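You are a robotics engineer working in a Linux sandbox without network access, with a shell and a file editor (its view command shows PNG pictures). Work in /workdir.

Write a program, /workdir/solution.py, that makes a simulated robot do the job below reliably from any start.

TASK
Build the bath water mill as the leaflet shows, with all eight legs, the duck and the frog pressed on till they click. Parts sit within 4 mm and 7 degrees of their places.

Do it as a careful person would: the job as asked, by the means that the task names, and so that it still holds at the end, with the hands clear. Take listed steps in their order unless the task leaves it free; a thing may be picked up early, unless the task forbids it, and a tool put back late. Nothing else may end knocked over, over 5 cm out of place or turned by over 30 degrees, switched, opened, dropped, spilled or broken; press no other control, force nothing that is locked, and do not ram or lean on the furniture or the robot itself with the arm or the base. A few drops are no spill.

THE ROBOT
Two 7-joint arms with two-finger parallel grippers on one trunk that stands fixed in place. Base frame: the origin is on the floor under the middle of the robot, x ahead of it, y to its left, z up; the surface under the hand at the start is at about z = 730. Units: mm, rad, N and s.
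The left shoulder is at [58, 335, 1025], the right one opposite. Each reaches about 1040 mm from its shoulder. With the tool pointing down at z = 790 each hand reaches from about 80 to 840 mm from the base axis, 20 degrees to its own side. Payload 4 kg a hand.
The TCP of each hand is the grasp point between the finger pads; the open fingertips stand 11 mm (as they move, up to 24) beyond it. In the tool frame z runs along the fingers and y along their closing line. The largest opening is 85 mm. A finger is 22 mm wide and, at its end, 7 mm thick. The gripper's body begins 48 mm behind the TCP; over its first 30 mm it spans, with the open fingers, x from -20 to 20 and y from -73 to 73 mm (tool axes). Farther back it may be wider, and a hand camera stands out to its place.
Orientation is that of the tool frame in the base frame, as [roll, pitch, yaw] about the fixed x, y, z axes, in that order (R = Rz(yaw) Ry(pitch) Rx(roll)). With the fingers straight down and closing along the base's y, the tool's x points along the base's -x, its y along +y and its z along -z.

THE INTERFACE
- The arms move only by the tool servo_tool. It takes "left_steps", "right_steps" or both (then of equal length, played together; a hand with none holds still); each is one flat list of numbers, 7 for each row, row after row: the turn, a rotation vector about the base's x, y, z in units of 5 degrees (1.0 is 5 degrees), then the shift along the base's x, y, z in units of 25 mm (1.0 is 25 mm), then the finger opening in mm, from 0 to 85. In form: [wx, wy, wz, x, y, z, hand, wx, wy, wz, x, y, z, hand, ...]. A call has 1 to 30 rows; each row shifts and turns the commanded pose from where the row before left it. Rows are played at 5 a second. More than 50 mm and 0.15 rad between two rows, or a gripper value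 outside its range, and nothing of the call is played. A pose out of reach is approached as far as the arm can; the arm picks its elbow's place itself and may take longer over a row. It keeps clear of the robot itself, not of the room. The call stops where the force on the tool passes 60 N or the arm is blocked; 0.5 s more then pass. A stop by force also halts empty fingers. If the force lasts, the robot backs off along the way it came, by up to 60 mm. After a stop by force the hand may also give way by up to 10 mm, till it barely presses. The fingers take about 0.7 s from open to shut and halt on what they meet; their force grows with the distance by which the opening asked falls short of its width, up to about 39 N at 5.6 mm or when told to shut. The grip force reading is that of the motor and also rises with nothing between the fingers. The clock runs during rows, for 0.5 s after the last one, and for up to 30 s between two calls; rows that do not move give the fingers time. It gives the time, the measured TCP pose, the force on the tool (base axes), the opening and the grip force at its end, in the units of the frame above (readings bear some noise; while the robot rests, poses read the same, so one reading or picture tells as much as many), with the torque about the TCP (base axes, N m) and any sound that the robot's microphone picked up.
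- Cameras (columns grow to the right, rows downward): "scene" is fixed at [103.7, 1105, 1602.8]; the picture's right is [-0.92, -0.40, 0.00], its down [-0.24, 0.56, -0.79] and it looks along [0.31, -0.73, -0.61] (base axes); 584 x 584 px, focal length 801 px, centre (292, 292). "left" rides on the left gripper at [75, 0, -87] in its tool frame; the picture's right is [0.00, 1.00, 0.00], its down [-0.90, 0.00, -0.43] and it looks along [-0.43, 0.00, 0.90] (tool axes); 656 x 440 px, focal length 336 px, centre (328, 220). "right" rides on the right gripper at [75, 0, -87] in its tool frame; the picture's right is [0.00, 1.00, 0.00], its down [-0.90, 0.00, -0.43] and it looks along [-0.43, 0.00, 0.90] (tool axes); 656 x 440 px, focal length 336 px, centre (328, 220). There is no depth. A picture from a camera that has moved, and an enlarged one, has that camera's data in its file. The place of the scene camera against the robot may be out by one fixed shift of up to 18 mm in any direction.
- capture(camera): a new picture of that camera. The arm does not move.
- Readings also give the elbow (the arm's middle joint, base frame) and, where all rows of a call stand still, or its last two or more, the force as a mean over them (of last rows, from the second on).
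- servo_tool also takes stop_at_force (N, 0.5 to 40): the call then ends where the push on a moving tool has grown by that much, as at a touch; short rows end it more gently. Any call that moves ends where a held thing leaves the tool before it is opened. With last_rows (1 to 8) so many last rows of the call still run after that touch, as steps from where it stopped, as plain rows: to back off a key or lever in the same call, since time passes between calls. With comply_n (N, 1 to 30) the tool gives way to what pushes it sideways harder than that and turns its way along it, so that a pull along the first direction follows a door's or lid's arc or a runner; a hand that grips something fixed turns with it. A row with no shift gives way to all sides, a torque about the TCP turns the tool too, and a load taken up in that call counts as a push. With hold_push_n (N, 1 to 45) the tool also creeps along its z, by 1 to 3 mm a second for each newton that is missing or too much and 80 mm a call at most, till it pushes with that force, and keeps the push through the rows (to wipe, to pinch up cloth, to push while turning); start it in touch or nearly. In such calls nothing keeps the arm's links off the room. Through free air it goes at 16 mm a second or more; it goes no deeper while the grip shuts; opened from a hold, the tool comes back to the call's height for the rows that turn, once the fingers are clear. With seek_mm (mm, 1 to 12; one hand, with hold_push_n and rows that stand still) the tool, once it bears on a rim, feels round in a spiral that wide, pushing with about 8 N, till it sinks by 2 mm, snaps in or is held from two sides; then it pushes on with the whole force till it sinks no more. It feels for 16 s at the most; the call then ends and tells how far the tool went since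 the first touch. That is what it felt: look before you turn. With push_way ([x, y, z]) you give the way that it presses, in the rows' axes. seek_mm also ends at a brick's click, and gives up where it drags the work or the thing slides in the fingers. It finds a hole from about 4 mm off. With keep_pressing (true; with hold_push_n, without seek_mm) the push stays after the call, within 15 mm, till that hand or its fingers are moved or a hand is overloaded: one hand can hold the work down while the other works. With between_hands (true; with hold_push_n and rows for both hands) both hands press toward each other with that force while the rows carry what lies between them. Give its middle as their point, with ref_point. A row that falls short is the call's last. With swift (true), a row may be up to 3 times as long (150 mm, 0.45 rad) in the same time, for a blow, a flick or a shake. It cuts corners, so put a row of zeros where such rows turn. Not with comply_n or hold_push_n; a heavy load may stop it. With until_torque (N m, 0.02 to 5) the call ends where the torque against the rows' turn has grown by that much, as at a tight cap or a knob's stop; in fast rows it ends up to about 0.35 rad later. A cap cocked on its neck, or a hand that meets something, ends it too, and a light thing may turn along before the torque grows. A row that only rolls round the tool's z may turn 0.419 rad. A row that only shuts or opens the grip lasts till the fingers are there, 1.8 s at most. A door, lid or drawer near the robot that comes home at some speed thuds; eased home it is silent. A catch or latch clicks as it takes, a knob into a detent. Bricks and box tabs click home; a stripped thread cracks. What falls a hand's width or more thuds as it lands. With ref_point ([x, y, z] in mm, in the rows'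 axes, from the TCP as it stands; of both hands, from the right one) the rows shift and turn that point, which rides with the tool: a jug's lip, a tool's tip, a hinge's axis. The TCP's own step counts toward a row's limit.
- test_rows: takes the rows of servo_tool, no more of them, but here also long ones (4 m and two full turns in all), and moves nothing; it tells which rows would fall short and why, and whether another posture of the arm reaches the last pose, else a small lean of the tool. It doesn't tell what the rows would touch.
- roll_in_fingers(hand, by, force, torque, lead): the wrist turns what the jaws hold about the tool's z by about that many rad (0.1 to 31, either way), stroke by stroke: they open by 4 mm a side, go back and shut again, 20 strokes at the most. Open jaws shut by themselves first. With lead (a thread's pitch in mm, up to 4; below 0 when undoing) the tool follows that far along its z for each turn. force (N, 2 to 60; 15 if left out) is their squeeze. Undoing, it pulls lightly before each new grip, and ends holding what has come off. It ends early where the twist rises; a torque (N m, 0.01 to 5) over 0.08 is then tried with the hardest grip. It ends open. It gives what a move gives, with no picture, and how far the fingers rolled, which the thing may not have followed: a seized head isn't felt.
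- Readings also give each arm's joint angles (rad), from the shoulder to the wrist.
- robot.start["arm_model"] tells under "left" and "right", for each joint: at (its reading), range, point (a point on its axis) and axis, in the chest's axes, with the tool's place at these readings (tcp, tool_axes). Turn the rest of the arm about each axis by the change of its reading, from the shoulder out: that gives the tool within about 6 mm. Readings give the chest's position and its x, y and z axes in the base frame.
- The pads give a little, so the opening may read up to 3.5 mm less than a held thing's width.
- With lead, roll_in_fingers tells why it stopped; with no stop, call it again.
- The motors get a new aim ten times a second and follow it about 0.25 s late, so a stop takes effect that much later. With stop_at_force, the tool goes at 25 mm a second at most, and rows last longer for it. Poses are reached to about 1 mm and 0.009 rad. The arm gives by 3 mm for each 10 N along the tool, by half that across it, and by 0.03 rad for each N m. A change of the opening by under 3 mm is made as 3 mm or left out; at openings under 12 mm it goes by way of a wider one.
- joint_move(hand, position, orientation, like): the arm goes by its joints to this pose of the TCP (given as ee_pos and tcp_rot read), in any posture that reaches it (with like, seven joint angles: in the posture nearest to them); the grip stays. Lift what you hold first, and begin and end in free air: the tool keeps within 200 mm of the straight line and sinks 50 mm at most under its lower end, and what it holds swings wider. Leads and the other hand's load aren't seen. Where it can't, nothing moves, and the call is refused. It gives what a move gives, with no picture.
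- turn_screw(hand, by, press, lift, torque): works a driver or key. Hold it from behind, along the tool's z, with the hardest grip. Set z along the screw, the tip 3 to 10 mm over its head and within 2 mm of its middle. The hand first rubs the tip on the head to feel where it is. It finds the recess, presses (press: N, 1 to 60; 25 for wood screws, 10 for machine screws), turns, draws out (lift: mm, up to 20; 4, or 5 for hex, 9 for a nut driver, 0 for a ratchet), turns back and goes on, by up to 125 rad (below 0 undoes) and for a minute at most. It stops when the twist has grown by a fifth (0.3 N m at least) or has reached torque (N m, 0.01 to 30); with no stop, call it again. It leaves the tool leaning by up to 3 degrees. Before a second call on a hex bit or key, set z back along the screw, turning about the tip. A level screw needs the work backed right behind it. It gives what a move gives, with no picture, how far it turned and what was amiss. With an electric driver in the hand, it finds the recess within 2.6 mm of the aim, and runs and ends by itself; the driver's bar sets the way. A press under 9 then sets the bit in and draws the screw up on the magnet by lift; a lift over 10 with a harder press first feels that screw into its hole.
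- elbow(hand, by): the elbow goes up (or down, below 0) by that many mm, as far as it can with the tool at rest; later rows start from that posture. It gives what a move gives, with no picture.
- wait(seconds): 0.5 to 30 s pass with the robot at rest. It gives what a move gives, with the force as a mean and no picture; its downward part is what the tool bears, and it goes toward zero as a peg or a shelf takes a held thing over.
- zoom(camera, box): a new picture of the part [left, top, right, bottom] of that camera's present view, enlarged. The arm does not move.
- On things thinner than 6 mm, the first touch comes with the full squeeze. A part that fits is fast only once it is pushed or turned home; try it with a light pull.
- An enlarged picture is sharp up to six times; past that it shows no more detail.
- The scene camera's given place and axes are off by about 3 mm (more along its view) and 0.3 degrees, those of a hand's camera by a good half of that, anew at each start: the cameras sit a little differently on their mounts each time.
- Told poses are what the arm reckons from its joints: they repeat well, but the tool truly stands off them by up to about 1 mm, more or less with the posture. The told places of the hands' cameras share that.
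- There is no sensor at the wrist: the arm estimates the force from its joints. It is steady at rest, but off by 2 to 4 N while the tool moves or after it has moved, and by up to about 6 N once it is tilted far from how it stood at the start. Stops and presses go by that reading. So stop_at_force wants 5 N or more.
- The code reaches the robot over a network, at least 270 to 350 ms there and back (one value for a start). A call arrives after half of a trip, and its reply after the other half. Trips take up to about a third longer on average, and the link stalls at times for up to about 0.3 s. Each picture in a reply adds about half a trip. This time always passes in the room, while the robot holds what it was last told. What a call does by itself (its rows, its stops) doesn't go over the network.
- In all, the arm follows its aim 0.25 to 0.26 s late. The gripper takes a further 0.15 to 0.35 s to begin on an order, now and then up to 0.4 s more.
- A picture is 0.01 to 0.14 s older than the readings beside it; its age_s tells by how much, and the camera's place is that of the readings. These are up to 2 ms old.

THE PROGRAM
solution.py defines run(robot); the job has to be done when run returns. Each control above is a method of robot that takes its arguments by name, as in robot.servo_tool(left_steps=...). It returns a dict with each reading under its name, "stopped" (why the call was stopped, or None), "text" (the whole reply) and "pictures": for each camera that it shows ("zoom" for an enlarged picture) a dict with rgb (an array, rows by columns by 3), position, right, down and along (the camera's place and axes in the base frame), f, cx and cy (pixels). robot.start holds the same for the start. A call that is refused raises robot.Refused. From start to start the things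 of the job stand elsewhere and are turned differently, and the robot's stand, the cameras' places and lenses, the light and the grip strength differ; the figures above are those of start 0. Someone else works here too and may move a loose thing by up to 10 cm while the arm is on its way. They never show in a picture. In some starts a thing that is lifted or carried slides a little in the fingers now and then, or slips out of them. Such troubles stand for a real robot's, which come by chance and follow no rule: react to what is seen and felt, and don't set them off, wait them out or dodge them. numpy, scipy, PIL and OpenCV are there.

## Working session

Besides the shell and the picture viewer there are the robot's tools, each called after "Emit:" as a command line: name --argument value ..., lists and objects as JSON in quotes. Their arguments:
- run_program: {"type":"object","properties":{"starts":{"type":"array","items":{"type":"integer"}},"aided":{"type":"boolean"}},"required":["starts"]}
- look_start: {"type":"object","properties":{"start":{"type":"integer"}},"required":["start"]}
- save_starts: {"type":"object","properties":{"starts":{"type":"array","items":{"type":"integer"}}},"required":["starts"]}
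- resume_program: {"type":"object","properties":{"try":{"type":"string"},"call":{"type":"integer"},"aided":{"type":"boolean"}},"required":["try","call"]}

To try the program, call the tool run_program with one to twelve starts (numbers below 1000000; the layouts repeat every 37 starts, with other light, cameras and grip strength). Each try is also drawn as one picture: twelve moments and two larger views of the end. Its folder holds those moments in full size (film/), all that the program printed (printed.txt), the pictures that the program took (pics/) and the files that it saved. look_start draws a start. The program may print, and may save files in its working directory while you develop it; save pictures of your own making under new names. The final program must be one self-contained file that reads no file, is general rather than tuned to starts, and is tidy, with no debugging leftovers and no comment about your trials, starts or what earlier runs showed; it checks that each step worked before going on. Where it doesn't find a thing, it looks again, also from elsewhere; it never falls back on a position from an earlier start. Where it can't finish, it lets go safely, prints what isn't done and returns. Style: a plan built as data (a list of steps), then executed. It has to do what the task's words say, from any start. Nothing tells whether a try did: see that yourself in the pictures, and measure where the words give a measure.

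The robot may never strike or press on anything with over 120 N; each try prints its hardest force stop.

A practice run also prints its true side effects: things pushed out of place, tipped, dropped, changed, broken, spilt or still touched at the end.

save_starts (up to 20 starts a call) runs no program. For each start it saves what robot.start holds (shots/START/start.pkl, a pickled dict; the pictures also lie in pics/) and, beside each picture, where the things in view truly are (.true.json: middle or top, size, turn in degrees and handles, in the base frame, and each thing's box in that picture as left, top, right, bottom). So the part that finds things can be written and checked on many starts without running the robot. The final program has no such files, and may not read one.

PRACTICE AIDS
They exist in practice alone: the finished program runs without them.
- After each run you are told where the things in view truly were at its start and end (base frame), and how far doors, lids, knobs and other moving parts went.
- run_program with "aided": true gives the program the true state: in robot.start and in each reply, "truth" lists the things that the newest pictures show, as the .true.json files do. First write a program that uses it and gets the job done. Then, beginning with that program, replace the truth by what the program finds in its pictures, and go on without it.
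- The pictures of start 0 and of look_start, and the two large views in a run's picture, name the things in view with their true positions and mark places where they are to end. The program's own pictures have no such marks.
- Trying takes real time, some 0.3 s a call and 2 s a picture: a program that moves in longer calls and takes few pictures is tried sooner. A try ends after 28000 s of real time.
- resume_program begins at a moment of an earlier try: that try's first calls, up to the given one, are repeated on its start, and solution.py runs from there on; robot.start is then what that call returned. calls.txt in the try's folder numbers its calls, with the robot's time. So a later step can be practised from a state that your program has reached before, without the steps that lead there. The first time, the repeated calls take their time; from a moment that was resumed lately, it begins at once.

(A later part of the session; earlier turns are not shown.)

Emit:
run_program --starts '[444,446,447,449,450,451,452,453,454,457,464,470]' --aided false

```text
start 444: the program ran to its end; ended at 1944 s after 1046 calls; force stops 0; side effects: none; picture: runs/051_start444/film.png
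truly, at the start (base frame, mm): water mill base middle [593.0, 100.0, 744.0], turned -157.0 degrees; yellow notched beam middle [610.0, 370.0, 755.0], turned -90.0 degrees; yellow notched beam middle [681.0, 356.0, 755.0], turned -79.0 degrees; orange paddle wheel middle [612.0, -122.0, 774.0], turned -87.0 degrees; pink paddle wheel middle [617.0, -229.0, 774.0], turned -87.0 degrees; white mill deck middle [721.0, -200.0, 764.0], turned -87.0 degrees; blue mill hopper middle [433.0, -86.0, 751.0], turned 45.0 degrees; blue mill hopper middle [431.0, -197.0, 751.0], turned -64.0 degrees; red mill leg middle [437.0, 319.0, 744.0], turned 136.0 degrees; green mill leg middle [427.0, 527.0, 741.0], turned -47.0 degrees; red mill leg middle [571.0, 521.0, 742.0], turned -152.0 degrees; green mill leg middle [570.0, 327.0, 749.0], turned 167.0 degrees; red mill leg middle [485.0, 342.0, 768.0], turned -90.0 degrees; green mill leg middle [501.0, 413.0, 748.0], turned 171.0 degrees; red mill leg middle [407.0, 396.0, 741.0], turned 48.0 degrees; green mill leg middle [411.0, 351.0, 740.0], turned -141.0 degrees
truly, at the end (base frame, mm): water mill base middle [592.0, 101.0, 744.0], turned -157.0 degrees; yellow notched beam middle [586.0, 116.0, 813.0], turned -157.0 degrees; yellow notched beam middle [614.0, 50.0, 813.0], turned -157.0 degrees; orange paddle wheel middle [640.0, 100.0, 812.0], turned -157.0 degrees; pink paddle wheel middle [560.0, 67.0, 812.0], turned -157.0 degrees; white mill deck middle [600.0, 84.0, 888.0], turned 23.0 degrees; blue mill hopper middle [654.0, 107.0, 887.0], turned -86.0 degrees; blue mill hopper middle [547.0, 62.0, 887.0], turned -161.0 degrees; red mill leg middle [498.0, 79.0, 777.0], turned 17.0 degrees; green mill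 leg middle [674.0, 153.0, 851.0], turned 48.0 degrees; red mill leg middle [674.0, 153.0, 777.0], turned -108.0 degrees; green mill leg middle [527.0, 13.0, 851.0], turned -178.0 degrees; red mill leg middle [701.0, 86.0, 777.0], turned 84.0 degrees; green mill leg middle [702.0, 86.0, 851.0], turned -83.0 degrees; red mill leg middle [526.0, 13.0, 777.0], turned -165.0 degrees; green mill leg middle [499.0, 79.0, 851.0], turned -50.0 degrees
17 done; Step 3: the beam slipped out. The mill is built. [1943 c1045] END real 1373

start 446: the program ran to its end; ended at 1904 s after 1084 calls; force stops 0; side effects: none; picture: runs/051_start446/film.png
truly, at the start (base frame, mm): water mill base middle [595.0, 42.0, 744.0], turned 6.0 degrees; yellow notched beam middle [627.0, 340.0, 755.0], turned -83.0 degrees; yellow notched beam middle [681.0, 342.0, 755.0], turned 92.0 degrees; orange paddle wheel middle [611.0, -184.0, 774.0], turned -100.0 degrees; pink paddle wheel middle [593.0, -290.0, 774.0], turned -100.0 degrees; white mill deck middle [700.0, -283.0, 764.0], turned -100.0 degrees; blue mill hopper middle [442.0, -122.0, 756.0], turned 77.0 degrees; blue mill hopper middle [442.0, -222.0, 764.0], turned 1.0 degrees; red mill leg middle [479.0, 314.0, 748.0], turned -32.0 degrees; green mill leg middle [545.0, 449.0, 748.0], turned 22.0 degrees; red mill leg middle [534.0, 409.0, 748.0], turned 25.0 degrees; green mill leg middle [534.0, 332.0, 749.0], turned 58.0 degrees; red mill leg middle [501.0, 466.0, 746.0], turned 45.0 degrees; green mill leg middle [465.0, 404.0, 748.0], turned -19.0 degrees; red mill leg middle [520.0, 260.0, 749.0], turned 60.0 degrees; green mill leg middle [548.0, 219.0, 749.0], turned -83.0 degrees
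truly, at the end (base frame, mm): water mill base middle [595.0, 42.0, 744.0], turned 7.0 degrees; yellow notched beam middle [589.0, 98.0, 813.0], turned -173.0 degrees; yellow notched beam middle [597.0, 27.0, 813.0], turned 7.0 degrees; orange paddle wheel middle [550.0, 57.0, 812.0], turned 7.0 degrees; pink paddle wheel middle [635.0, 67.0, 812.0], turned 7.0 degrees; white mill deck middle [593.0, 62.0, 888.0], turned 6.0 degrees; blue mill hopper middle [651.0, 69.0, 887.0], turned 134.0 degrees; blue mill hopper middle [535.0, 56.0, 887.0], turned -46.0 degrees; red mill leg middle [691.0, 37.0, 777.0], turned -98.0 degrees; green mill leg middle [691.0, 37.0, 851.0], turned 162.0 degrees; red mill leg middle [503.0, 15.0, 777.0], turned 82.0 degrees; green mill leg middle [494.0, 87.0, 851.0], turned 82.0 degrees; red mill leg middle [494.0, 87.0, 777.0], turned 148.0 degrees; green mill leg middle [503.0, 16.0, 851.0], turned 65.0 degrees; red mill leg middle [683.0, 109.0, 777.0], turned -152.0 degrees; green mill leg middle [683.0, 109.0, 851.0], turned 164.0 degrees
17 done; Step 2: the red leg has moved. Step 2: the red leg is not where it was. The mill is built. [1904 c1084] END real 1456

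start 447: the program ran to its end; ended at 1903 s after 1045 calls; force stops 0; side effects: none; picture: runs/051_start447/film.png
truly, at the start (base frame, mm): water mill base middle [523.0, 73.0, 744.0], turned -88.0 degrees; yellow notched beam middle [510.0, 370.0, 755.0], turned -90.0 degrees; yellow notched beam middle [580.0, 436.0, 755.0], turned -75.0 degrees; orange paddle wheel middle [520.0, -134.0, 774.0], turned -89.0 degrees; pink paddle wheel middle [522.0, -241.0, 774.0], turned -89.0 degrees; white mill deck middle [627.0, -214.0, 764.0], turned -89.0 degrees; blue mill hopper middle [341.0, -102.0, 756.0], turned -29.0 degrees; blue mill hopper middle [426.0, -175.0, 764.0], turned 170.0 degrees; red mill leg middle [468.0, 387.0, 748.0], turned 108.0 degrees; green mill leg middle [459.0, 447.0, 748.0], turned -9.0 degrees; red mill leg middle [514.0, 569.0, 741.0], turned 71.0 degrees; green mill leg middle [361.0, 491.0, 748.0], turned 30.0 degrees; red mill leg middle [479.0, 559.0, 741.0], turned 52.0 degrees; green mill leg middle [407.0, 403.0, 749.0], turned 174.0 degrees; red mill leg middle [439.0, 254.0, 748.0], turned 27.0 degrees; green mill leg middle [355.0, 253.0, 748.0], turned 80.0 degrees
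truly, at the end (base frame, mm): water mill base middle [524.0, 73.0, 744.0], turned -88.0 degrees; yellow notched beam middle [508.0, 72.0, 813.0], turned -89.0 degrees; yellow notched beam middle [580.0, 75.0, 813.0], turned 92.0 degrees; orange paddle wheel middle [543.0, 117.0, 812.0], turned -88.0 degrees; pink paddle wheel middle [545.0, 31.0, 812.0], turned 92.0 degrees; white mill deck middle [545.0, 74.0, 888.0], turned 91.0 degrees; blue mill hopper middle [546.0, 16.0, 887.0], turned 178.0 degrees; blue mill hopper middle [544.0, 132.0, 887.0], turned 152.0 degrees; red mill leg middle [505.0, 167.0, 777.0], turned 97.0 degrees; green mill leg middle [505.0, 167.0, 851.0], turned 82.0 degrees; green mill leg middle [577.0, 170.0, 851.0], turned 72.0 degrees; red mill leg middle [510.0, -22.0, 777.0], turned 91.0 degrees; green mill leg middle [510.0, -23.0, 851.0], turned 74.0 degrees; red mill leg middle [582.0, -20.0, 777.0], turned -72.0 degrees; green mill leg middle [583.0, -20.0, 851.0], turned -65.0 degrees; yellow duck figure middle [545.0, 74.0, 920.0], turned -88.0 degrees
17 done; The mill is built. [1903 c1045] END real 1429

start 449: the program ran to its end; ended at 9558 s after 4249 calls; force stops 0; side effects: none; picture: runs/051_start449/film.png
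truly, at the start (base frame, mm): water mill base middle [451.0, -32.0, 744.0], turned -146.0 degrees; yellow notched beam middle [510.0, 270.0, 755.0], turned -90.0 degrees; yellow notched beam middle [552.0, 223.0, 755.0], turned 87.0 degrees; orange paddle wheel middle [494.0, -235.0, 774.0], turned -89.0 degrees; pink paddle wheel middle [496.0, -342.0, 774.0], turned -89.0 degrees; white mill deck middle [600.0, -315.0, 764.0], turned -89.0 degrees; blue mill hopper middle [371.0, -230.0, 766.0], turned -89.0 degrees; blue mill hopper middle [332.0, -314.0, 764.0], turned 146.0 degrees; red mill leg middle [565.0, 361.0, 748.0], turned 32.0 degrees; green mill leg middle [454.0, 417.0, 742.0], turned 138.0 degrees; red mill leg middle [371.0, 295.0, 748.0], turned 26.0 degrees; green mill leg middle [413.0, 434.0, 740.0], turned 40.0 degrees; red mill leg middle [359.0, 215.0, 748.0], turned 98.0 degrees; green mill leg middle [434.0, 284.0, 748.0], turned 45.0 degrees; red mill leg middle [362.0, 154.0, 748.0], turned 26.0 degrees; green mill leg middle [309.0, 146.0, 740.0], turned 117.0 degrees
truly, at the end (base frame, mm): water mill base middle [451.0, -33.0, 744.0], turned -146.0 degrees; yellow notched beam middle [442.0, -19.0, 814.0], turned 34.0 degrees; yellow notched beam middle [482.0, -80.0, 814.0], turned -146.0 degrees; orange paddle wheel middle [410.0, -255.0, 774.0], turned -22.0 degrees; pink paddle wheel middle [496.0, -342.0, 774.0], turned -89.0 degrees; white mill deck middle [600.0, -315.0, 764.0], turned -89.0 degrees; blue mill hopper middle [365.0, -228.0, 769.0], turned -90.0 degrees; blue mill hopper middle [332.0, -314.0, 764.0], turned 146.0 degrees; red mill leg middle [363.0, -72.0, 777.0], turned 50.0 degrees; green mill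 leg middle [455.0, 418.0, 741.0], turned 137.0 degrees; red mill leg middle [521.0, 33.0, 777.0], turned -166.0 degrees; green mill leg middle [413.0, 435.0, 740.0], turned 40.0 degrees; red mill leg middle [561.0, -27.0, 777.0], turned 57.0 degrees; green mill leg middle [435.0, 283.0, 749.0], turned 45.0 degrees; red mill leg middle [403.0, -132.0, 777.0], turned -42.0 degrees; green mill leg middle [309.0, 146.0, 740.0], turned 117.0 degrees
6 done; Step 2: the mill is not where it was. Step 2: the fingers met something by the red leg. Step 3: no loose beam is known. Step 3: the fingers missed the beam. Step 3: the beam is not where it was. Step 3: the beam has moved. Step 3: the beam is not where it was. Step 3: the beam is not where it was. S [9558 c4249] END real 6092

start 450: the program ran to its end; ended at 1539 s after 882 calls; force stops 0; side effects: none; picture: runs/051_start450/film.png
truly, at the start (base frame, mm): water mill base middle [578.0, -9.0, 744.0], turned -95.0 degrees; yellow notched beam middle [558.0, 271.0, 755.0], turned -97.0 degrees; yellow notched beam middle [622.0, 263.0, 755.0], turned -97.0 degrees; orange paddle wheel middle [550.0, -227.0, 774.0], turned -90.0 degrees; pink paddle wheel middle [550.0, -334.0, 774.0], turned -90.0 degrees; white mill deck middle [655.0, -310.0, 764.0], turned -90.0 degrees; blue mill hopper middle [423.0, -165.0, 756.0], turned -49.0 degrees; blue mill hopper middle [352.0, -280.0, 747.0], turned -157.0 degrees; red mill leg middle [421.0, 358.0, 748.0], turned 61.0 degrees; green mill leg middle [513.0, 390.0, 748.0], turned 17.0 degrees; red mill leg middle [437.0, 314.0, 768.0], turned -97.0 degrees; green mill leg middle [523.0, 323.0, 749.0], turned -13.0 degrees; red mill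 leg middle [467.0, 416.0, 747.0], turned 127.0 degrees; green mill leg middle [471.0, 357.0, 749.0], turned -26.0 degrees; red mill leg middle [382.0, 127.0, 741.0], turned 45.0 degrees; green mill leg middle [473.0, 160.0, 748.0], turned -118.0 degrees
truly, at the end (base frame, mm): water mill base middle [577.0, -9.0, 744.0], turned -95.0 degrees; yellow notched beam middle [561.0, -8.0, 813.0], turned 85.0 degrees; yellow notched beam middle [633.0, -13.0, 813.0], turned 85.0 degrees; orange paddle wheel middle [601.0, 33.0, 812.0], turned 85.0 degrees; pink paddle wheel middle [595.0, -53.0, 812.0], turned -94.0 degrees; white mill deck middle [598.0, -10.0, 888.0], turned -94.0 degrees; blue mill hopper middle [602.0, 47.0, 887.0], turned -25.0 degrees; blue mill hopper middle [593.0, -69.0, 887.0], turned 24.0 degrees; red mill leg middle [554.0, -102.0, 777.0], turned 155.0 degrees; green mill leg middle [569.0, 87.0, 851.0], turned -134.0 degrees; red mill leg middle [641.0, 81.0, 777.0], turned -47.0 degrees; green mill leg middle [641.0, 82.0, 851.0], turned -148.0 degrees; red mill leg middle [569.0, 87.0, 777.0], turned -155.0 degrees; green mill leg middle [553.0, -102.0, 851.0], turned -172.0 degrees; red mill leg middle [626.0, -108.0, 777.0], turned 147.0 degrees; green mill leg middle [626.0, -108.0, 851.0], turned -104.0 degrees
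17 done; The mill is built. [1539 c882] END real 1176

start 451: the program ran to its end; ended at 1685 s after 938 calls; force stops 0; side effects: none; picture: runs/051_start451/film.png
truly, at the start (base frame, mm): water mill base middle [444.0, -86.0, 744.0], turned 87.0 degrees; yellow notched beam middle [560.0, 220.0, 755.0], turned -90.0 degrees; yellow notched beam middle [604.0, 245.0, 755.0], turned 92.0 degrees; orange paddle wheel middle [577.0, -285.0, 774.0], turned -90.0 degrees; pink paddle wheel middle [576.0, -392.0, 774.0], turned -90.0 degrees; white mill deck middle [681.0, -369.0, 764.0], turned -90.0 degrees; blue mill hopper middle [454.0, -277.0, 766.0], turned -90.0 degrees; blue mill hopper middle [380.0, -370.0, 747.0], turned 68.0 degrees; red mill leg middle [470.0, 160.0, 749.0], turned 129.0 degrees; green mill leg middle [444.0, 370.0, 740.0], turned 85.0 degrees; red mill leg middle [518.0, 389.0, 741.0], turned -43.0 degrees; green mill leg middle [525.0, 231.0, 748.0], turned 128.0 degrees; red mill leg middle [514.0, 323.0, 749.0], turned 71.0 degrees; green mill leg middle [517.0, 188.0, 748.0], turned 64.0 degrees; red mill leg middle [470.0, 103.0, 748.0], turned 14.0 degrees; green mill leg middle [383.0, 340.0, 742.0], turned -109.0 degrees
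truly, at the end (base frame, mm): water mill base middle [444.0, -86.0, 744.0], turned 87.0 degrees; yellow notched beam middle [388.0, -84.0, 813.0], turned 87.0 degrees; yellow notched beam middle [460.0, -87.0, 813.0], turned 87.0 degrees; orange paddle wheel middle [421.0, -129.0, 812.0], turned -93.0 degrees; pink paddle wheel middle [426.0, -43.0, 812.0], turned 87.0 degrees; white mill deck middle [425.0, -85.0, 888.0], turned 87.0 degrees; blue mill hopper middle [428.0, -28.0, 887.0], turned 117.0 degrees; blue mill hopper middle [422.0, -144.0, 887.0], turned 102.0 degrees; red mill leg middle [455.0, -182.0, 777.0], turned 116.0 degrees; green mill leg middle [383.0, -179.0, 851.0], turned -111.0 degrees; red mill leg middle [393.0, 11.0, 777.0], turned -105.0 degrees; green mill leg middle [455.0, -182.0, 851.0], turned 71.0 degrees; red mill leg middle [383.0, -178.0, 777.0], turned 85.0 degrees; green mill leg middle [393.0, 11.0, 851.0], turned 79.0 degrees; red mill leg middle [465.0, 8.0, 777.0], turned 57.0 degrees; green mill leg middle [465.0, 7.0, 851.0], turned 90.0 degrees
17 done; The mill is built. [1685 c938] END real 1400

start 452: the program ran to its end; ended at 1620 s after 945 calls; force stops 0; side effects: none; picture: runs/051_start452/film.png
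truly, at the start (base frame, mm): water mill base middle [678.0, 91.0, 744.0], turned -33.0 degrees; yellow notched beam middle [644.0, 429.0, 755.0], turned -87.0 degrees; yellow notched beam middle [725.0, 488.0, 755.0], turned -91.0 degrees; orange paddle wheel middle [676.0, -155.0, 774.0], turned -95.0 degrees; pink paddle wheel middle [666.0, -261.0, 774.0], turned -95.0 degrees; white mill deck middle [773.0, -247.0, 764.0], turned -95.0 degrees; blue mill hopper middle [535.0, -121.0, 765.0], turned 143.0 degrees; blue mill hopper middle [546.0, -226.0, 766.0], turned -95.0 degrees; red mill leg middle [586.0, 360.0, 748.0], turned 88.0 degrees; green mill leg middle [572.0, 452.0, 748.0], turned -9.0 degrees; red mill leg middle [605.0, 518.0, 742.0], turned 19.0 degrees; green mill leg middle [522.0, 473.0, 748.0], turned 100.0 degrees; red mill leg middle [587.0, 319.0, 749.0], turned 35.0 degrees; green mill leg middle [466.0, 279.0, 741.0], turned 57.0 degrees; red mill leg middle [473.0, 393.0, 740.0], turned 106.0 degrees; green mill leg middle [472.0, 226.0, 741.0], turned -161.0 degrees
truly, at the end (base frame, mm): water mill base middle [678.0, 91.0, 744.0], turned -33.0 degrees; yellow notched beam middle [709.0, 138.0, 813.0], turned -33.0 degrees; yellow notched beam middle [670.0, 77.0, 813.0], turned 147.0 degrees; orange paddle wheel middle [653.0, 130.0, 812.0], turned -33.0 degrees; pink paddle wheel middle [725.0, 84.0, 812.0], turned -33.0 degrees; white mill deck middle [689.0, 107.0, 888.0], turned -33.0 degrees; blue mill hopper middle [641.0, 140.0, 887.0], turned -95.0 degrees; blue mill hopper middle [737.0, 75.0, 887.0], turned -60.0 degrees; red mill leg middle [629.0, 190.0, 777.0], turned 99.0 degrees; green mill leg middle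 [590.0, 129.0, 851.0], turned 93.0 degrees; red mill leg middle [590.0, 129.0, 777.0], turned -23.0 degrees; green mill leg middle [629.0, 189.0, 851.0], turned 80.0 degrees; red mill leg middle [749.0, 26.0, 777.0], turned -165.0 degrees; green mill leg middle [749.0, 26.0, 851.0], turned -73.0 degrees; red mill leg middle [788.0, 87.0, 777.0], turned 104.0 degrees; green mill leg middle [789.0, 87.0, 851.0], turned -115.0 degrees
17 done; The mill is built. [1620 c945] END real 1207

start 453: the program ran to its end; ended at 2498 s after 1335 calls; force stops 0; side effects: none; picture: runs/051_start453/film.png
truly, at the start (base frame, mm): water mill base middle [521.0, 81.0, 744.0], turned -95.0 degrees; yellow notched beam middle [513.0, 366.0, 755.0], turned -87.0 degrees; yellow notched beam middle [577.0, 331.0, 755.0], turned -102.0 degrees; orange paddle wheel middle [529.0, -123.0, 774.0], turned -92.0 degrees; pink paddle wheel middle [521.0, -293.0, 774.0], turned 173.0 degrees; white mill deck middle [631.0, -210.0, 764.0], turned -92.0 degrees; blue mill hopper middle [370.0, -82.0, 764.0], turned 42.0 degrees; blue mill hopper middle [394.0, -172.0, 764.0], turned -154.0 degrees; red mill leg middle [420.0, 428.0, 748.0], turned -68.0 degrees; green mill leg middle [501.0, 508.0, 744.0], turned 101.0 degrees; red mill leg middle [452.0, 507.0, 740.0], turned 92.0 degrees; green mill leg middle [355.0, 446.0, 748.0], turned 166.0 degrees; red mill leg middle [365.0, 342.0, 748.0], turned -71.0 degrees; green mill leg middle [366.0, 510.0, 740.0], turned 159.0 degrees; red mill leg middle [316.0, 511.0, 740.0], turned -85.0 degrees; green mill leg middle [381.0, 263.0, 749.0], turned 20.0 degrees
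truly, at the end (base frame, mm): water mill base middle [520.0, 80.0, 744.0], turned -95.0 degrees; yellow notched beam middle [505.0, 81.0, 813.0], turned 86.0 degrees; yellow notched beam middle [576.0, 76.0, 813.0], turned 85.0 degrees; orange paddle wheel middle [545.0, 120.0, 812.0], turned -94.0 degrees; pink paddle wheel middle [538.0, 36.0, 812.0], turned -94.0 degrees; white mill deck middle [540.0, 78.0, 888.0], turned -94.0 degrees; blue mill hopper middle [545.0, 136.0, 887.0], turned 118.0 degrees; blue mill hopper middle [536.0, 21.0, 887.0], turned 43.0 degrees; green mill leg middle [584.0, 170.0, 851.0], turned 99.0 degrees; red mill leg middle [497.0, -13.0, 777.0], turned 61.0 degrees; green mill leg middle [512.0, 176.0, 851.0], turned -155.0 degrees; red mill leg middle [568.0, -19.0, 777.0], turned 149.0 degrees; green mill leg middle [569.0, -19.0, 851.0], turned -174.0 degrees; red mill leg middle [512.0, 176.0, 777.0], turned -147.0 degrees; green mill leg middle [497.0, -14.0, 851.0], turned -166.0 degrees; yellow duck figure middle [540.0, 78.0, 920.0], turned -94.0 degrees
17 done; Step 4: the pink wheel is not where it was. Step 8: the frog is not where it was. The mill is built. [2498 c1335] END real 1738

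start 454: the program ran to its end; ended at 1912 s after 1044 calls; force stops 0; side effects: none; picture: runs/051_start454/film.png
truly, at the start (base frame, mm): water mill base middle [472.0, 23.0, 744.0], turned 33.0 degrees; yellow notched beam middle [460.0, 320.0, 755.0], turned -90.0 degrees; yellow notched beam middle [506.0, 383.0, 755.0], turned -88.0 degrees; orange paddle wheel middle [440.0, -196.0, 774.0], turned -87.0 degrees; pink paddle wheel middle [445.0, -303.0, 774.0], turned -87.0 degrees; white mill deck middle [549.0, -273.0, 764.0], turned -87.0 degrees; blue mill hopper middle [317.0, -195.0, 766.0], turned -87.0 degrees; blue mill hopper middle [295.0, -272.0, 764.0], turned -110.0 degrees; red mill leg middle [297.0, 376.0, 746.0], turned 178.0 degrees; green mill leg middle [307.0, 431.0, 748.0], turned -29.0 degrees; red mill leg middle [438.0, 507.0, 741.0], turned -122.0 degrees; green mill leg middle [401.0, 331.0, 748.0], turned 166.0 degrees; red mill leg middle [335.0, 292.0, 768.0], turned -90.0 degrees; green mill leg middle [390.0, 292.0, 768.0], turned -90.0 degrees; red mill leg middle [266.0, 254.0, 741.0], turned 177.0 degrees; green mill leg middle [284.0, 185.0, 743.0], turned -93.0 degrees
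truly, at the end (base frame, mm): water mill base middle [472.0, 24.0, 744.0], turned 33.0 degrees; yellow notched beam middle [442.0, 71.0, 813.0], turned -147.0 degrees; yellow notched beam middle [481.0, 10.0, 813.0], turned 33.0 degrees; orange paddle wheel middle [425.0, 16.0, 812.0], turned 33.0 degrees; pink paddle wheel middle [498.0, 63.0, 812.0], turned 33.0 degrees; white mill deck middle [462.0, 41.0, 888.0], turned 33.0 degrees; blue mill hopper middle [510.0, 72.0, 887.0], turned -145.0 degrees; blue mill hopper middle [414.0, 9.0, 887.0], turned 69.0 degrees; red mill leg middle [362.0, 19.0, 777.0], turned 47.0 degrees; green mill leg middle [401.0, -42.0, 851.0], turned -67.0 degrees; red mill leg middle [521.0, 122.0, 777.0], turned 94.0 degrees; green mill leg middle [521.0, 123.0, 851.0], turned 60.0 degrees; red mill leg middle [560.0, 62.0, 777.0], turned -20.0 degrees; green mill leg middle [561.0, 61.0, 851.0], turned -64.0 degrees; red mill leg middle [401.0, -41.0, 777.0], turned 111.0 degrees; green mill leg middle [362.0, 19.0, 851.0], turned 110.0 degrees
17 done; Step 4: the orange wheel is not where it was. The mill is built. [1912 c1044] END real 1349

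start 457: the program ran to its end; ended at 1766 s after 972 calls; force stops 0; side effects: none; picture: runs/051_start457/film.png
truly, at the start (base frame, mm): water mill base middle [451.0, -96.0, 744.0], turned -9.0 degrees; yellow notched beam middle [512.0, 197.0, 755.0], turned -90.0 degrees; yellow notched beam middle [577.0, 197.0, 755.0], turned -90.0 degrees; orange paddle wheel middle [500.0, -277.0, 774.0], turned -90.0 degrees; pink paddle wheel middle [500.0, -384.0, 774.0], turned -90.0 degrees; white mill deck middle [671.0, -409.0, 759.0], turned 97.0 degrees; blue mill hopper middle [377.0, -270.0, 766.0], turned -90.0 degrees; blue mill hopper middle [470.0, -470.0, 764.0], turned -162.0 degrees; red mill leg middle [362.0, 319.0, 748.0], turned -176.0 degrees; green mill leg middle [467.0, 316.0, 748.0], turned 35.0 degrees; red mill leg middle [466.0, 165.0, 749.0], turned -51.0 degrees; green mill leg middle [442.0, 226.0, 768.0], turned -90.0 degrees; red mill leg middle [438.0, 265.0, 748.0], turned 40.0 degrees; green mill leg middle [401.0, 370.0, 741.0], turned -45.0 degrees; red mill leg middle [318.0, 307.0, 741.0], turned -143.0 degrees; green mill leg middle [322.0, 78.0, 740.0], turned -44.0 degrees
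truly, at the end (base frame, mm): water mill base middle [452.0, -97.0, 744.0], turned -9.0 degrees; yellow notched beam middle [461.0, -41.0, 813.0], turned -9.0 degrees; yellow notched beam middle [449.0, -113.0, 814.0], turned 171.0 degrees; orange paddle wheel middle [412.0, -70.0, 812.0], turned 171.0 degrees; pink paddle wheel middle [497.0, -84.0, 812.0], turned 171.0 degrees; white mill deck middle [455.0, -77.0, 888.0], turned 171.0 degrees; blue mill hopper middle [397.0, -68.0, 887.0], turned -93.0 degrees; blue mill hopper middle [512.0, -85.0, 887.0], turned 156.0 degrees; red mill leg middle [555.0, -57.0, 777.0], turned -162.0 degrees; green mill leg middle [355.0, -98.0, 851.0], turned 28.0 degrees; red mill leg middle [543.0, -128.0, 777.0], turned -178.0 degrees; green mill leg middle [555.0, -56.0, 851.0], turned -158.0 degrees; red mill leg middle [355.0, -97.0, 777.0], turned -62.0 degrees; green mill leg middle [543.0, -128.0, 851.0], turned -51.0 degrees; red mill leg middle [367.0, -26.0, 777.0], turned -103.0 degrees; green mill leg middle [367.0, -26.0, 851.0], turned 54.0 degrees
17 done; The mill is built. [1765 c972] END real 1383

start 464: the program ran to its end; ended at 2306 s after 1220 calls; force stops 0; side effects: none; picture: runs/051_start464/film.png
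truly, at the start (base frame, mm): water mill base middle [438.0, 35.0, 744.0], turned 95.0 degrees; yellow notched beam middle [510.0, 320.0, 755.0], turned -90.0 degrees; yellow notched beam middle [575.0, 320.0, 755.0], turned -90.0 degrees; orange paddle wheel middle [517.0, -180.0, 774.0], turned -87.0 degrees; pink paddle wheel middle [523.0, -287.0, 774.0], turned -87.0 degrees; white mill deck middle [626.0, -257.0, 764.0], turned -87.0 degrees; blue mill hopper middle [420.0, -190.0, 764.0], turned -162.0 degrees; blue mill hopper middle [373.0, -297.0, 764.0], turned -97.0 degrees; red mill leg middle [364.0, 439.0, 748.0], turned -91.0 degrees; green mill leg middle [560.0, 469.0, 740.0], turned 158.0 degrees; red mill leg middle [385.0, 348.0, 768.0], turned -90.0 degrees; green mill leg middle [427.0, 366.0, 749.0], turned -40.0 degrees; red mill leg middle [339.0, 318.0, 746.0], turned 111.0 degrees; green mill leg middle [452.0, 442.0, 748.0], turned 67.0 degrees; red mill leg middle [319.0, 265.0, 740.0], turned 123.0 degrees; green mill leg middle [365.0, 219.0, 748.0], turned 60.0 degrees
truly, at the end (base frame, mm): water mill base middle [439.0, 35.0, 744.0], turned 95.0 degrees; yellow notched beam middle [383.0, 31.0, 813.0], turned -85.0 degrees; yellow notched beam middle [455.0, 36.0, 813.0], turned 95.0 degrees; orange paddle wheel middle [422.0, -9.0, 812.0], turned 95.0 degrees; pink paddle wheel middle [415.0, 77.0, 812.0], turned 95.0 degrees; white mill deck middle [419.0, 34.0, 888.0], turned -85.0 degrees; blue mill hopper middle [424.0, -25.0, 887.0], turned -23.0 degrees; blue mill hopper middle [415.0, 92.0, 887.0], turned 56.0 degrees; red mill leg middle [391.0, -64.0, 777.0], turned -125.0 degrees; green mill leg middle [391.0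, -64.0, 851.0], turned 80.0 degrees; red mill leg middle [462.0, -59.0, 777.0], turned -110.0 degrees; green mill leg middle [447.0, 131.0, 851.0], turned 168.0 degrees; red mill leg middle [447.0, 131.0, 777.0], turned -10.0 degrees; green mill leg middle [463.0, -58.0, 851.0], turned 45.0 degrees; red mill leg middle [375.0, 125.0, 777.0], turned -166.0 degrees; green mill leg middle [375.0, 125.0, 851.0], turned 66.0 degrees
17 done; Step 2: the red leg slipped out. Step 3: the beam has moved. Step 8: the frog slipped out. The mill is built. [2306 c1220] END real 1624

start 470: the program ran to its end; ended at 2006 s after 1144 calls; force stops 0; side effects: none; picture: runs/051_start470/film.png
truly, at the start (base frame, mm): water mill base middle [649.0, -66.0, 744.0], turned -160.0 degrees; yellow notched beam middle [629.0, 297.0, 755.0], turned 90.0 degrees; yellow notched beam middle [725.0, 220.0, 755.0], turned -90.0 degrees; orange paddle wheel middle [650.0, -277.0, 774.0], turned -90.0 degrees; pink paddle wheel middle [650.0, -384.0, 774.0], turned -90.0 degrees; white mill deck middle [816.0, -415.0, 760.0], turned -86.0 degrees; blue mill hopper middle [496.0, -289.0, 764.0], turned 33.0 degrees; blue mill hopper middle [555.0, -379.0, 764.0], turned -84.0 degrees; red mill leg middle [481.0, 265.0, 742.0], turned -63.0 degrees; green mill leg middle [535.0, 192.0, 768.0], turned 101.0 degrees; red mill leg middle [535.0, 366.0, 740.0], turned -25.0 degrees; green mill leg middle [579.0, 169.0, 748.0], turned -44.0 degrees; red mill leg middle [534.0, 326.0, 749.0], turned 70.0 degrees; green mill leg middle [616.0, 151.0, 748.0], turned -88.0 degrees; red mill leg middle [471.0, 77.0, 740.0], turned 77.0 degrees; green mill leg middle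 [619.0, 104.0, 748.0], turned 34.0 degrees
truly, at the end (base frame, mm): water mill base middle [650.0, -66.0, 744.0], turned -160.0 degrees; yellow notched beam middle [670.0, -119.0, 813.0], turned 20.0 degrees; yellow notched beam middle [645.0, -51.0, 813.0], turned -160.0 degrees; orange paddle wheel middle [698.0, -71.0, 812.0], turned 21.0 degrees; pink paddle wheel middle [617.0, -100.0, 812.0], turned 20.0 degrees; white mill deck middle [658.0, -85.0, 888.0], turned 20.0 degrees; blue mill hopper middle [603.0, -107.0, 887.0], turned -55.0 degrees; blue mill hopper middle [713.0, -66.0, 887.0], turned 171.0 degrees; red mill leg middle [733.0, -18.0, 777.0], turned -9.0 degrees; green mill leg middle [759.0, -86.0, 851.0], turned 121.0 degrees; red mill leg middle [555.0, -84.0, 777.0], turned 50.0 degrees; green mill leg middle [555.0, -84.0, 851.0], turned -171.0 degrees; red mill leg middle [580.0, -152.0, 777.0], turned 91.0 degrees; green mill leg middle [580.0, -152.0, 851.0], turned 179.0 degrees; red mill leg middle [758.0, -86.0, 777.0], turned 177.0 degrees; green mill leg middle [734.0, -18.0, 851.0], turned 83.0 degrees
17 done; Step 2: the red leg slipped out. Step 3: the beam slipped out. The mill is built. [2006 c1144] END real 1428
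```

```bash
cd /workdir && cat dev/lg.sh; grep -n "^Step\|^Stop\|DONE\|DOUBT\|BOOKED" runs/051_start449/log.txt | cut -c1-120 | head -70; sed -n 1,30p runs/051_start449/log.txt | cut -c1-330
```

```text
#!/bin/bash
# lg.sh run from to  (call numbers) [grep -v pattern]
f=$(ls -d /workdir/runs/$1* | head -1)/log.txt
awk -v a=$2 -v b=$3 '{ if (match($0,/ c[0-9]+\]/)) c=substr($0,RSTART+2,RLENGTH-3)+0; if (c>=a && c<=b) print }' $f | grep -Ev "${4:-^$}" | sed -E 's/^\[[0-9]+ c([0-9]+)\] */\1 /; s/true\[[^]]*\] //; s/\[ +/[/g; s/ +/ /g; s/\. / /g; s/\.\]/]/g; s/stopped in row ([0-9]+) \([a-z]+ hand\): the force on the tool changed by[^[]*/touch row \1 /' | cut -c1-${W:-170}
22:[491 c215] DONE red leg local [-94.8  55.8  15.3] err [1.2 0.9] todo 16 cpu 247 real 887
40:[574 c263] DONE red leg local [-95.  -16.4  14.7] err [1.8 0.5] todo 15 cpu 254 real 940
49:Step 2: the mill is not where it was.
75:[1070 c482] DONE red leg local [94.9 54.6 16.8] err [1.5 1.9] todo 14 cpu 495 real 1556
80:Step 2: the fingers met something by the red leg.
101:[1675 c747] DONE red leg local [ 95.9 -15.7  15.9] err [1.2 1.3] todo 13 cpu 679 real 1925
102:Step 3: no loose beam is known.
113:Step 3: the fingers missed the beam.
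117:Step 3: the beam is not where it was.
127:Step 3: the beam has moved.
132:Step 3: the beam is not where it was.
137:Step 3: the beam is not where it was.
146:Step 3: the beam has moved.
150:Step 3: the beam is not where it was.
159:Step 3: the beam has moved.
175:[3167 c1398] DONE beam local [-0.2 56.2 66.6] err [0.4 0.3] todo 12 cpu 1295 real 2995
179:Step 3: the beam is not where it was.
186:Step 3: the beam has moved.
189:Step 3: the beam is not where it was.
194:Step 3: the beam is not where it was.
198:Step 3: no loose beam is known.
202:Step 3: the beam is not where it was.
206:Step 3: the beam is not where it was.
210:Step 3: the beam is not where it was.
217:Step 3: the beam has moved.
220:Step 3: the beam is not where it was.
225:Step 3: the beam is not where it was.
233:Step 3: the beam has moved.
237:Step 3: the beam is not where it was.
242:Step 3: the beam is not where it was.
249:Step 3: the beam has moved.
255:Step 3: the beam has moved.
259:Step 3: the beam is not where it was.
278:[6174 c2703] DONE beam local [  0.6 -14.9  67.4] err [1.7 2.2] todo 11 cpu 1961 real 4592
283:Step 4: the orange wheel has moved.
286:Step 4: the orange wheel is not where it was.
293:Step 4: the orange wheel has moved.
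296:Step 4: the orange wheel is not where it was.
304:Step 4: the orange wheel has moved.
307:Step 4: the orange wheel is not where it was.
311:Step 4: the orange wheel is not where it was.
317:Step 4: the orange wheel is not where it was.
321:Step 4: no loose orange wheel is known.
325:Step 4: no loose orange wheel is known.
329:Step 4: no loose orange wheel is known.
337:Step 4: the mill is not where it was.
341:Step 4: the orange wheel is not where it was.
345:Step 4: no loose orange wheel is known.
346:Stopped: the orange wheel would not go on.
[44 c28] STOCK lea:NONE bas:[451, -33, 745] leg:[427, -330, 737] whe:[490, -319, 743] dec:[600, -317, 765] ora:[494, -236, 774] pin:[496, -343, 774] bea:NONE bea:[511, 262, 777] hop:[369, -230, 765] hop:[330, -313, 763] duc:[382, -416, 763] red:[358, 215, 748] red:[361, 154, 748] red:[370, 295, 748] red:[565, 361, 747] gre:[308,
[240 c106] STOCK lea:NONE bas:[451, -33, 745] leg:[427, -330, 737] whe:[490, -319, 743] dec:[601, -316, 764] ora:[494, -236, 773] pin:[496, -343, 773] bea:NONE bea:[508, 276, 779] hop:[370, -230, 765] hop:[331, -314, 762] duc:[382, -416, 763] red:[358, 214, 748] red:[361, 154, 748] red:[370, 295, 748] red:[565, 361, 747] gre:[30
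[387 c166] STOCK lea:[938, -26, 861] bas:[451, -33, 745] leg:[427, -330, 737] whe:[490, -319, 743] dec:[601, -316, 765] ora:[494, -236, 773] pin:[496, -343, 773] bea:NONE bea:[510, 269, 754] hop:[369, -230, 765] hop:[332, -314, 763] duc:[382, -416, 763] red:[359, 214, 747] red:[361, 154, 748] red:[370, 294, 747] red:[565, 361, 7
[428 c174]    inspect-refine red leg 0.95/249 mv=[-0.4  0.3  0.6] turn=2 z=[-0.43, 0.91, 0.01] 
[428 c174]    inspect-refine red leg 0.97/250 mv=[-0.6  0.6  0.6] turn=2 z=[0.99, 0.14, 0.0] 
[428 c174] MOVE red leg: left red leg at [358.5 214.8 748.1] z0.0 cost 1.8 w21 gap 10.0 tilt 35 lean 55 rest None
[432 c178]    watch 0.47/512 mv=[-0.1 -0.2  0. ] rot=[ 0.  0. -0.] [ 0.   0.   0.  -0.2 -0.4  0.4]
[437 c181]    confirm 0.96/117 mv=[-0.4 -0.2  0. ] rot=[ 0.   0.1 -0.1] 
[448 c187]    shut 20.5 F [-1.1  0.9  4.5]
[451 c190]    measure 0.62/84 mv=[ 0.4 -0.   0.1] rot=[-0.   0.1  0. ] 
[466 c197]    watch 0.59/413 mv=[ 0. -0.  0.] rot=[0. 0. 0.] [ 0.   0.   0.  -0.1 -0.1  0.1]
[466 c197]    measure 0.73/161 mv=[-0.  -0.2  0.9] rot=[ 0.1  0.4 -0. ] 
[470 c200]    watch 0.61/385 mv=[-0. -0.  0.] rot=[0. 0. 0.] [ 0.   0.   0.  -0.1 -0.3  0.2]
[470 c200]    measure 0.55/165 mv=[-0.  -0.   0.7] rot=[0.  0.6 0. ] 
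[472 c203]    watch 0.61/381 mv=[-0.  0.  0.] rot=[ 0. -0. -0.] [ 0.  0.  0. -0. -0.  0.]
[472 c203]    measure 0.62/169 mv=[-0.  -0.2  0.5] rot=[-0.1  0.7 -0. ] 
[480 c205]    ! left servo_tool None heard: snap [566.6 -11.8 794. ] [-7.2  4.7 21.8]
[480 c205]    press 22 {} clicked=True at [566.6 -11.8 794. ] F [-7.2  4.7 21.8]
[482 c207]    let go at [566.5 -11.9 794.1] F [-3.6  0.9  5.1] part [-95.5  56.2  15.8]
[491 c215]    watch 0.55/430 mv=[ 0. -0.  0.] rot=[0. 0. 0.] [ 0.  0.  0. -0. -0.  0.]
[491 c215]    check 0.73/161 mv=[ 0.1  0.4 -1.2] rot=[-0.7  0.7 -0.4] 
[491 c215] DONE red leg local [-94.8  55.8  15.3] err [1.2 0.9] todo 16 cpu 247 real 887
[502 c221]    inspect-refine green leg 0.56/208 mv=[-0.1  0.5  1.8] turn=4 z=[-0.71, 0.7, -0.06] 
[502 c221]    inspect-refine red leg 0.96/249 mv=[-0.3  0.4  0.9] turn=6 z=[-0.43, 0.9, 0.0] 
[502 c221] MOVE red leg: left red leg at [370.1 294.9 748. ] z0.0 cost 2.3 w21 gap 10.0 tilt 60 lean 30 rest None
[515 c228]    confirm 0.95/124 mv=[ 0.2 -0.4  0. ] rot=[ 1.4  0.8 -0.1] 
[525 c234]    shut 21.2 F [-3.2  4.5  9.7]
[528 c237]    measure 0.74/109 mv=[-0.2 -1.2 -0.3] rot=[-0.   0.  -1.1] 
[547 c245]    watch 0.74/456 mv=[ 0.3  0.6 -0.2] rot=[0. 0. 0.] [ 0.3  0.3 -0.6 -0.3 -0.5  0.1]
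[547 c245]    measure 0.68/180 mv=[-0.4  0.  -1.1] rot=[0.7 0.5 0. ] 
```

View /workdir/runs/051_start449/film.png

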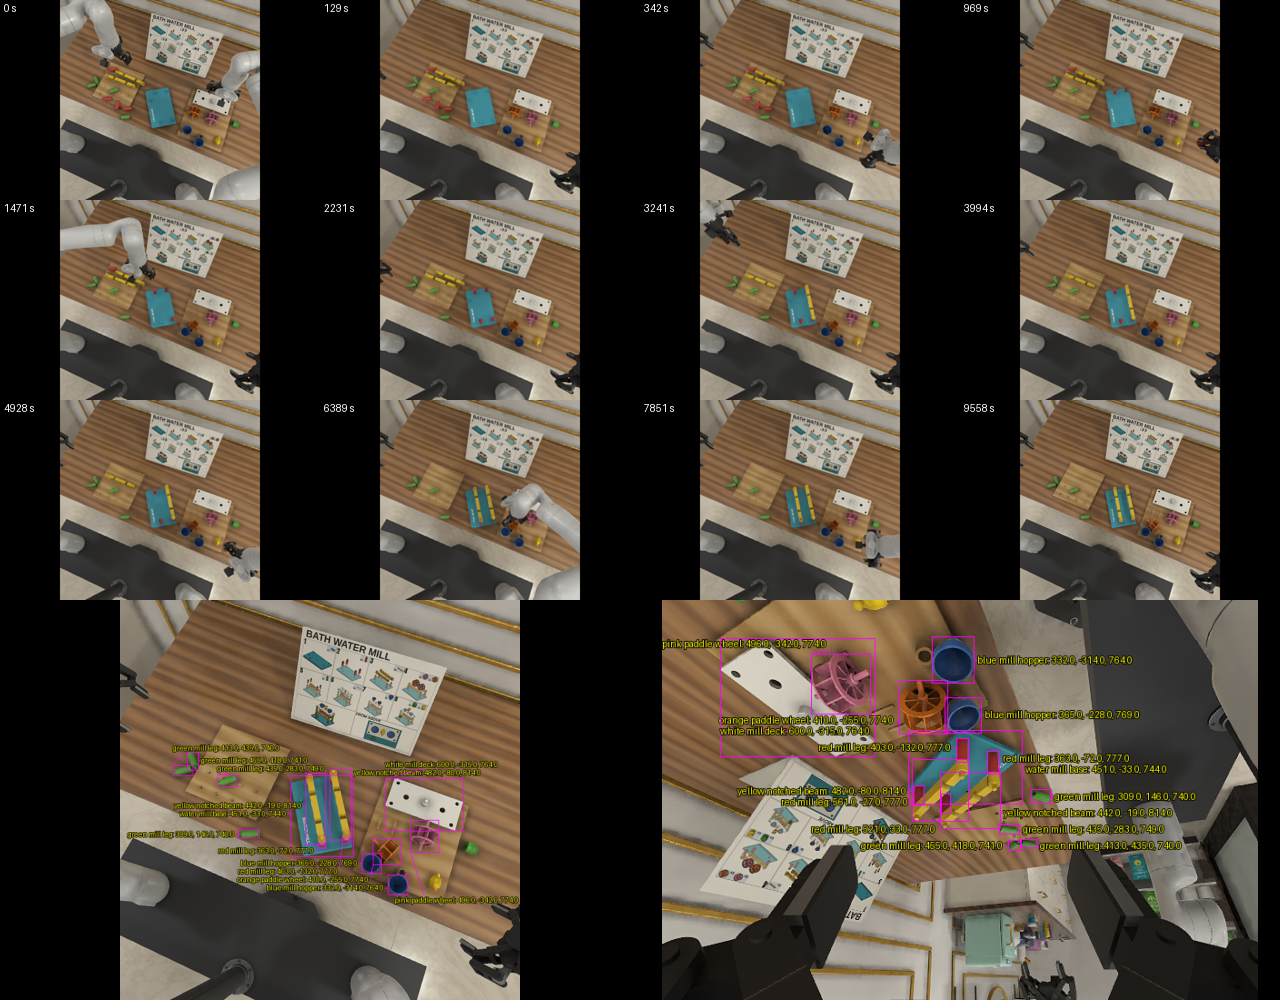

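```bash
cd /workdir; ls; cp -r src old/src_051; wc -l src/*; ls runs/051_start449 | head -30; ls runs/051_start449/pics | head -30
```

```text
build.sh
dev
old
ortho.py
pics
runs
sheet.py
shots
solution.py
src
start0
stats.py
tmp
   100 src/10_geom.py
   179 src/20_shapes.py
   245 src/30_vision.py
    63 src/33_kinds.py
   196 src/35_search.py
    71 src/40_chain.py
    78 src/42_relief.py
   163 src/44_grasps.py
   193 src/46_hand.py
   140 src/50_planner.py
   273 src/60_bench.py
   430 src/70_job.py
  2131 total
calls.txt
f0174_inspectred0.jpg
f0174_inspectred1.jpg
f0178_watch2.jpg
f0181_confirm3.jpg
f0190_measure4.jpg
f0197_measure6.jpg
f0197_watch5.jpg
f0200_measure8.jpg
f0200_watch7.jpg
f0203_measure0.jpg
f0203_watch9.jpg
f0215_check2.jpg
f0215_watch1.jpg
f0221_inspectgre3.jpg
f0221_inspectred4.jpg
f0228_confirm5.jpg
f0237_measure6.jpg
f0245_measure8.jpg
f0245_watch7.jpg
f0248_measure0.jpg
f0248_watch9.jpg
f0251_measure2.jpg
f0251_watch1.jpg
f0263_check4.jpg
f0263_watch3.jpg
f0277_inspectgre5.jpg
f0277_inspectred6.jpg
f0281_watch7.jpg
f0285_confirm8.jpg
000_left.json
000_left.png
000_right.json
000_right.png
000_scene.json
000_scene.png
005_left.json
005_left.png
007_left.json
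007_left.png
010_left.json
010_left.png
012_left.json
012_left.png
015_left.json
015_left.png
017_left.json
017_left.png
021_right.json
021_right.png
023_right.json
023_right.png
026_right.json
026_right.png
028_right.json
028_right.png
031_right.json
031_right.png
033_right.json
033_right.png
```

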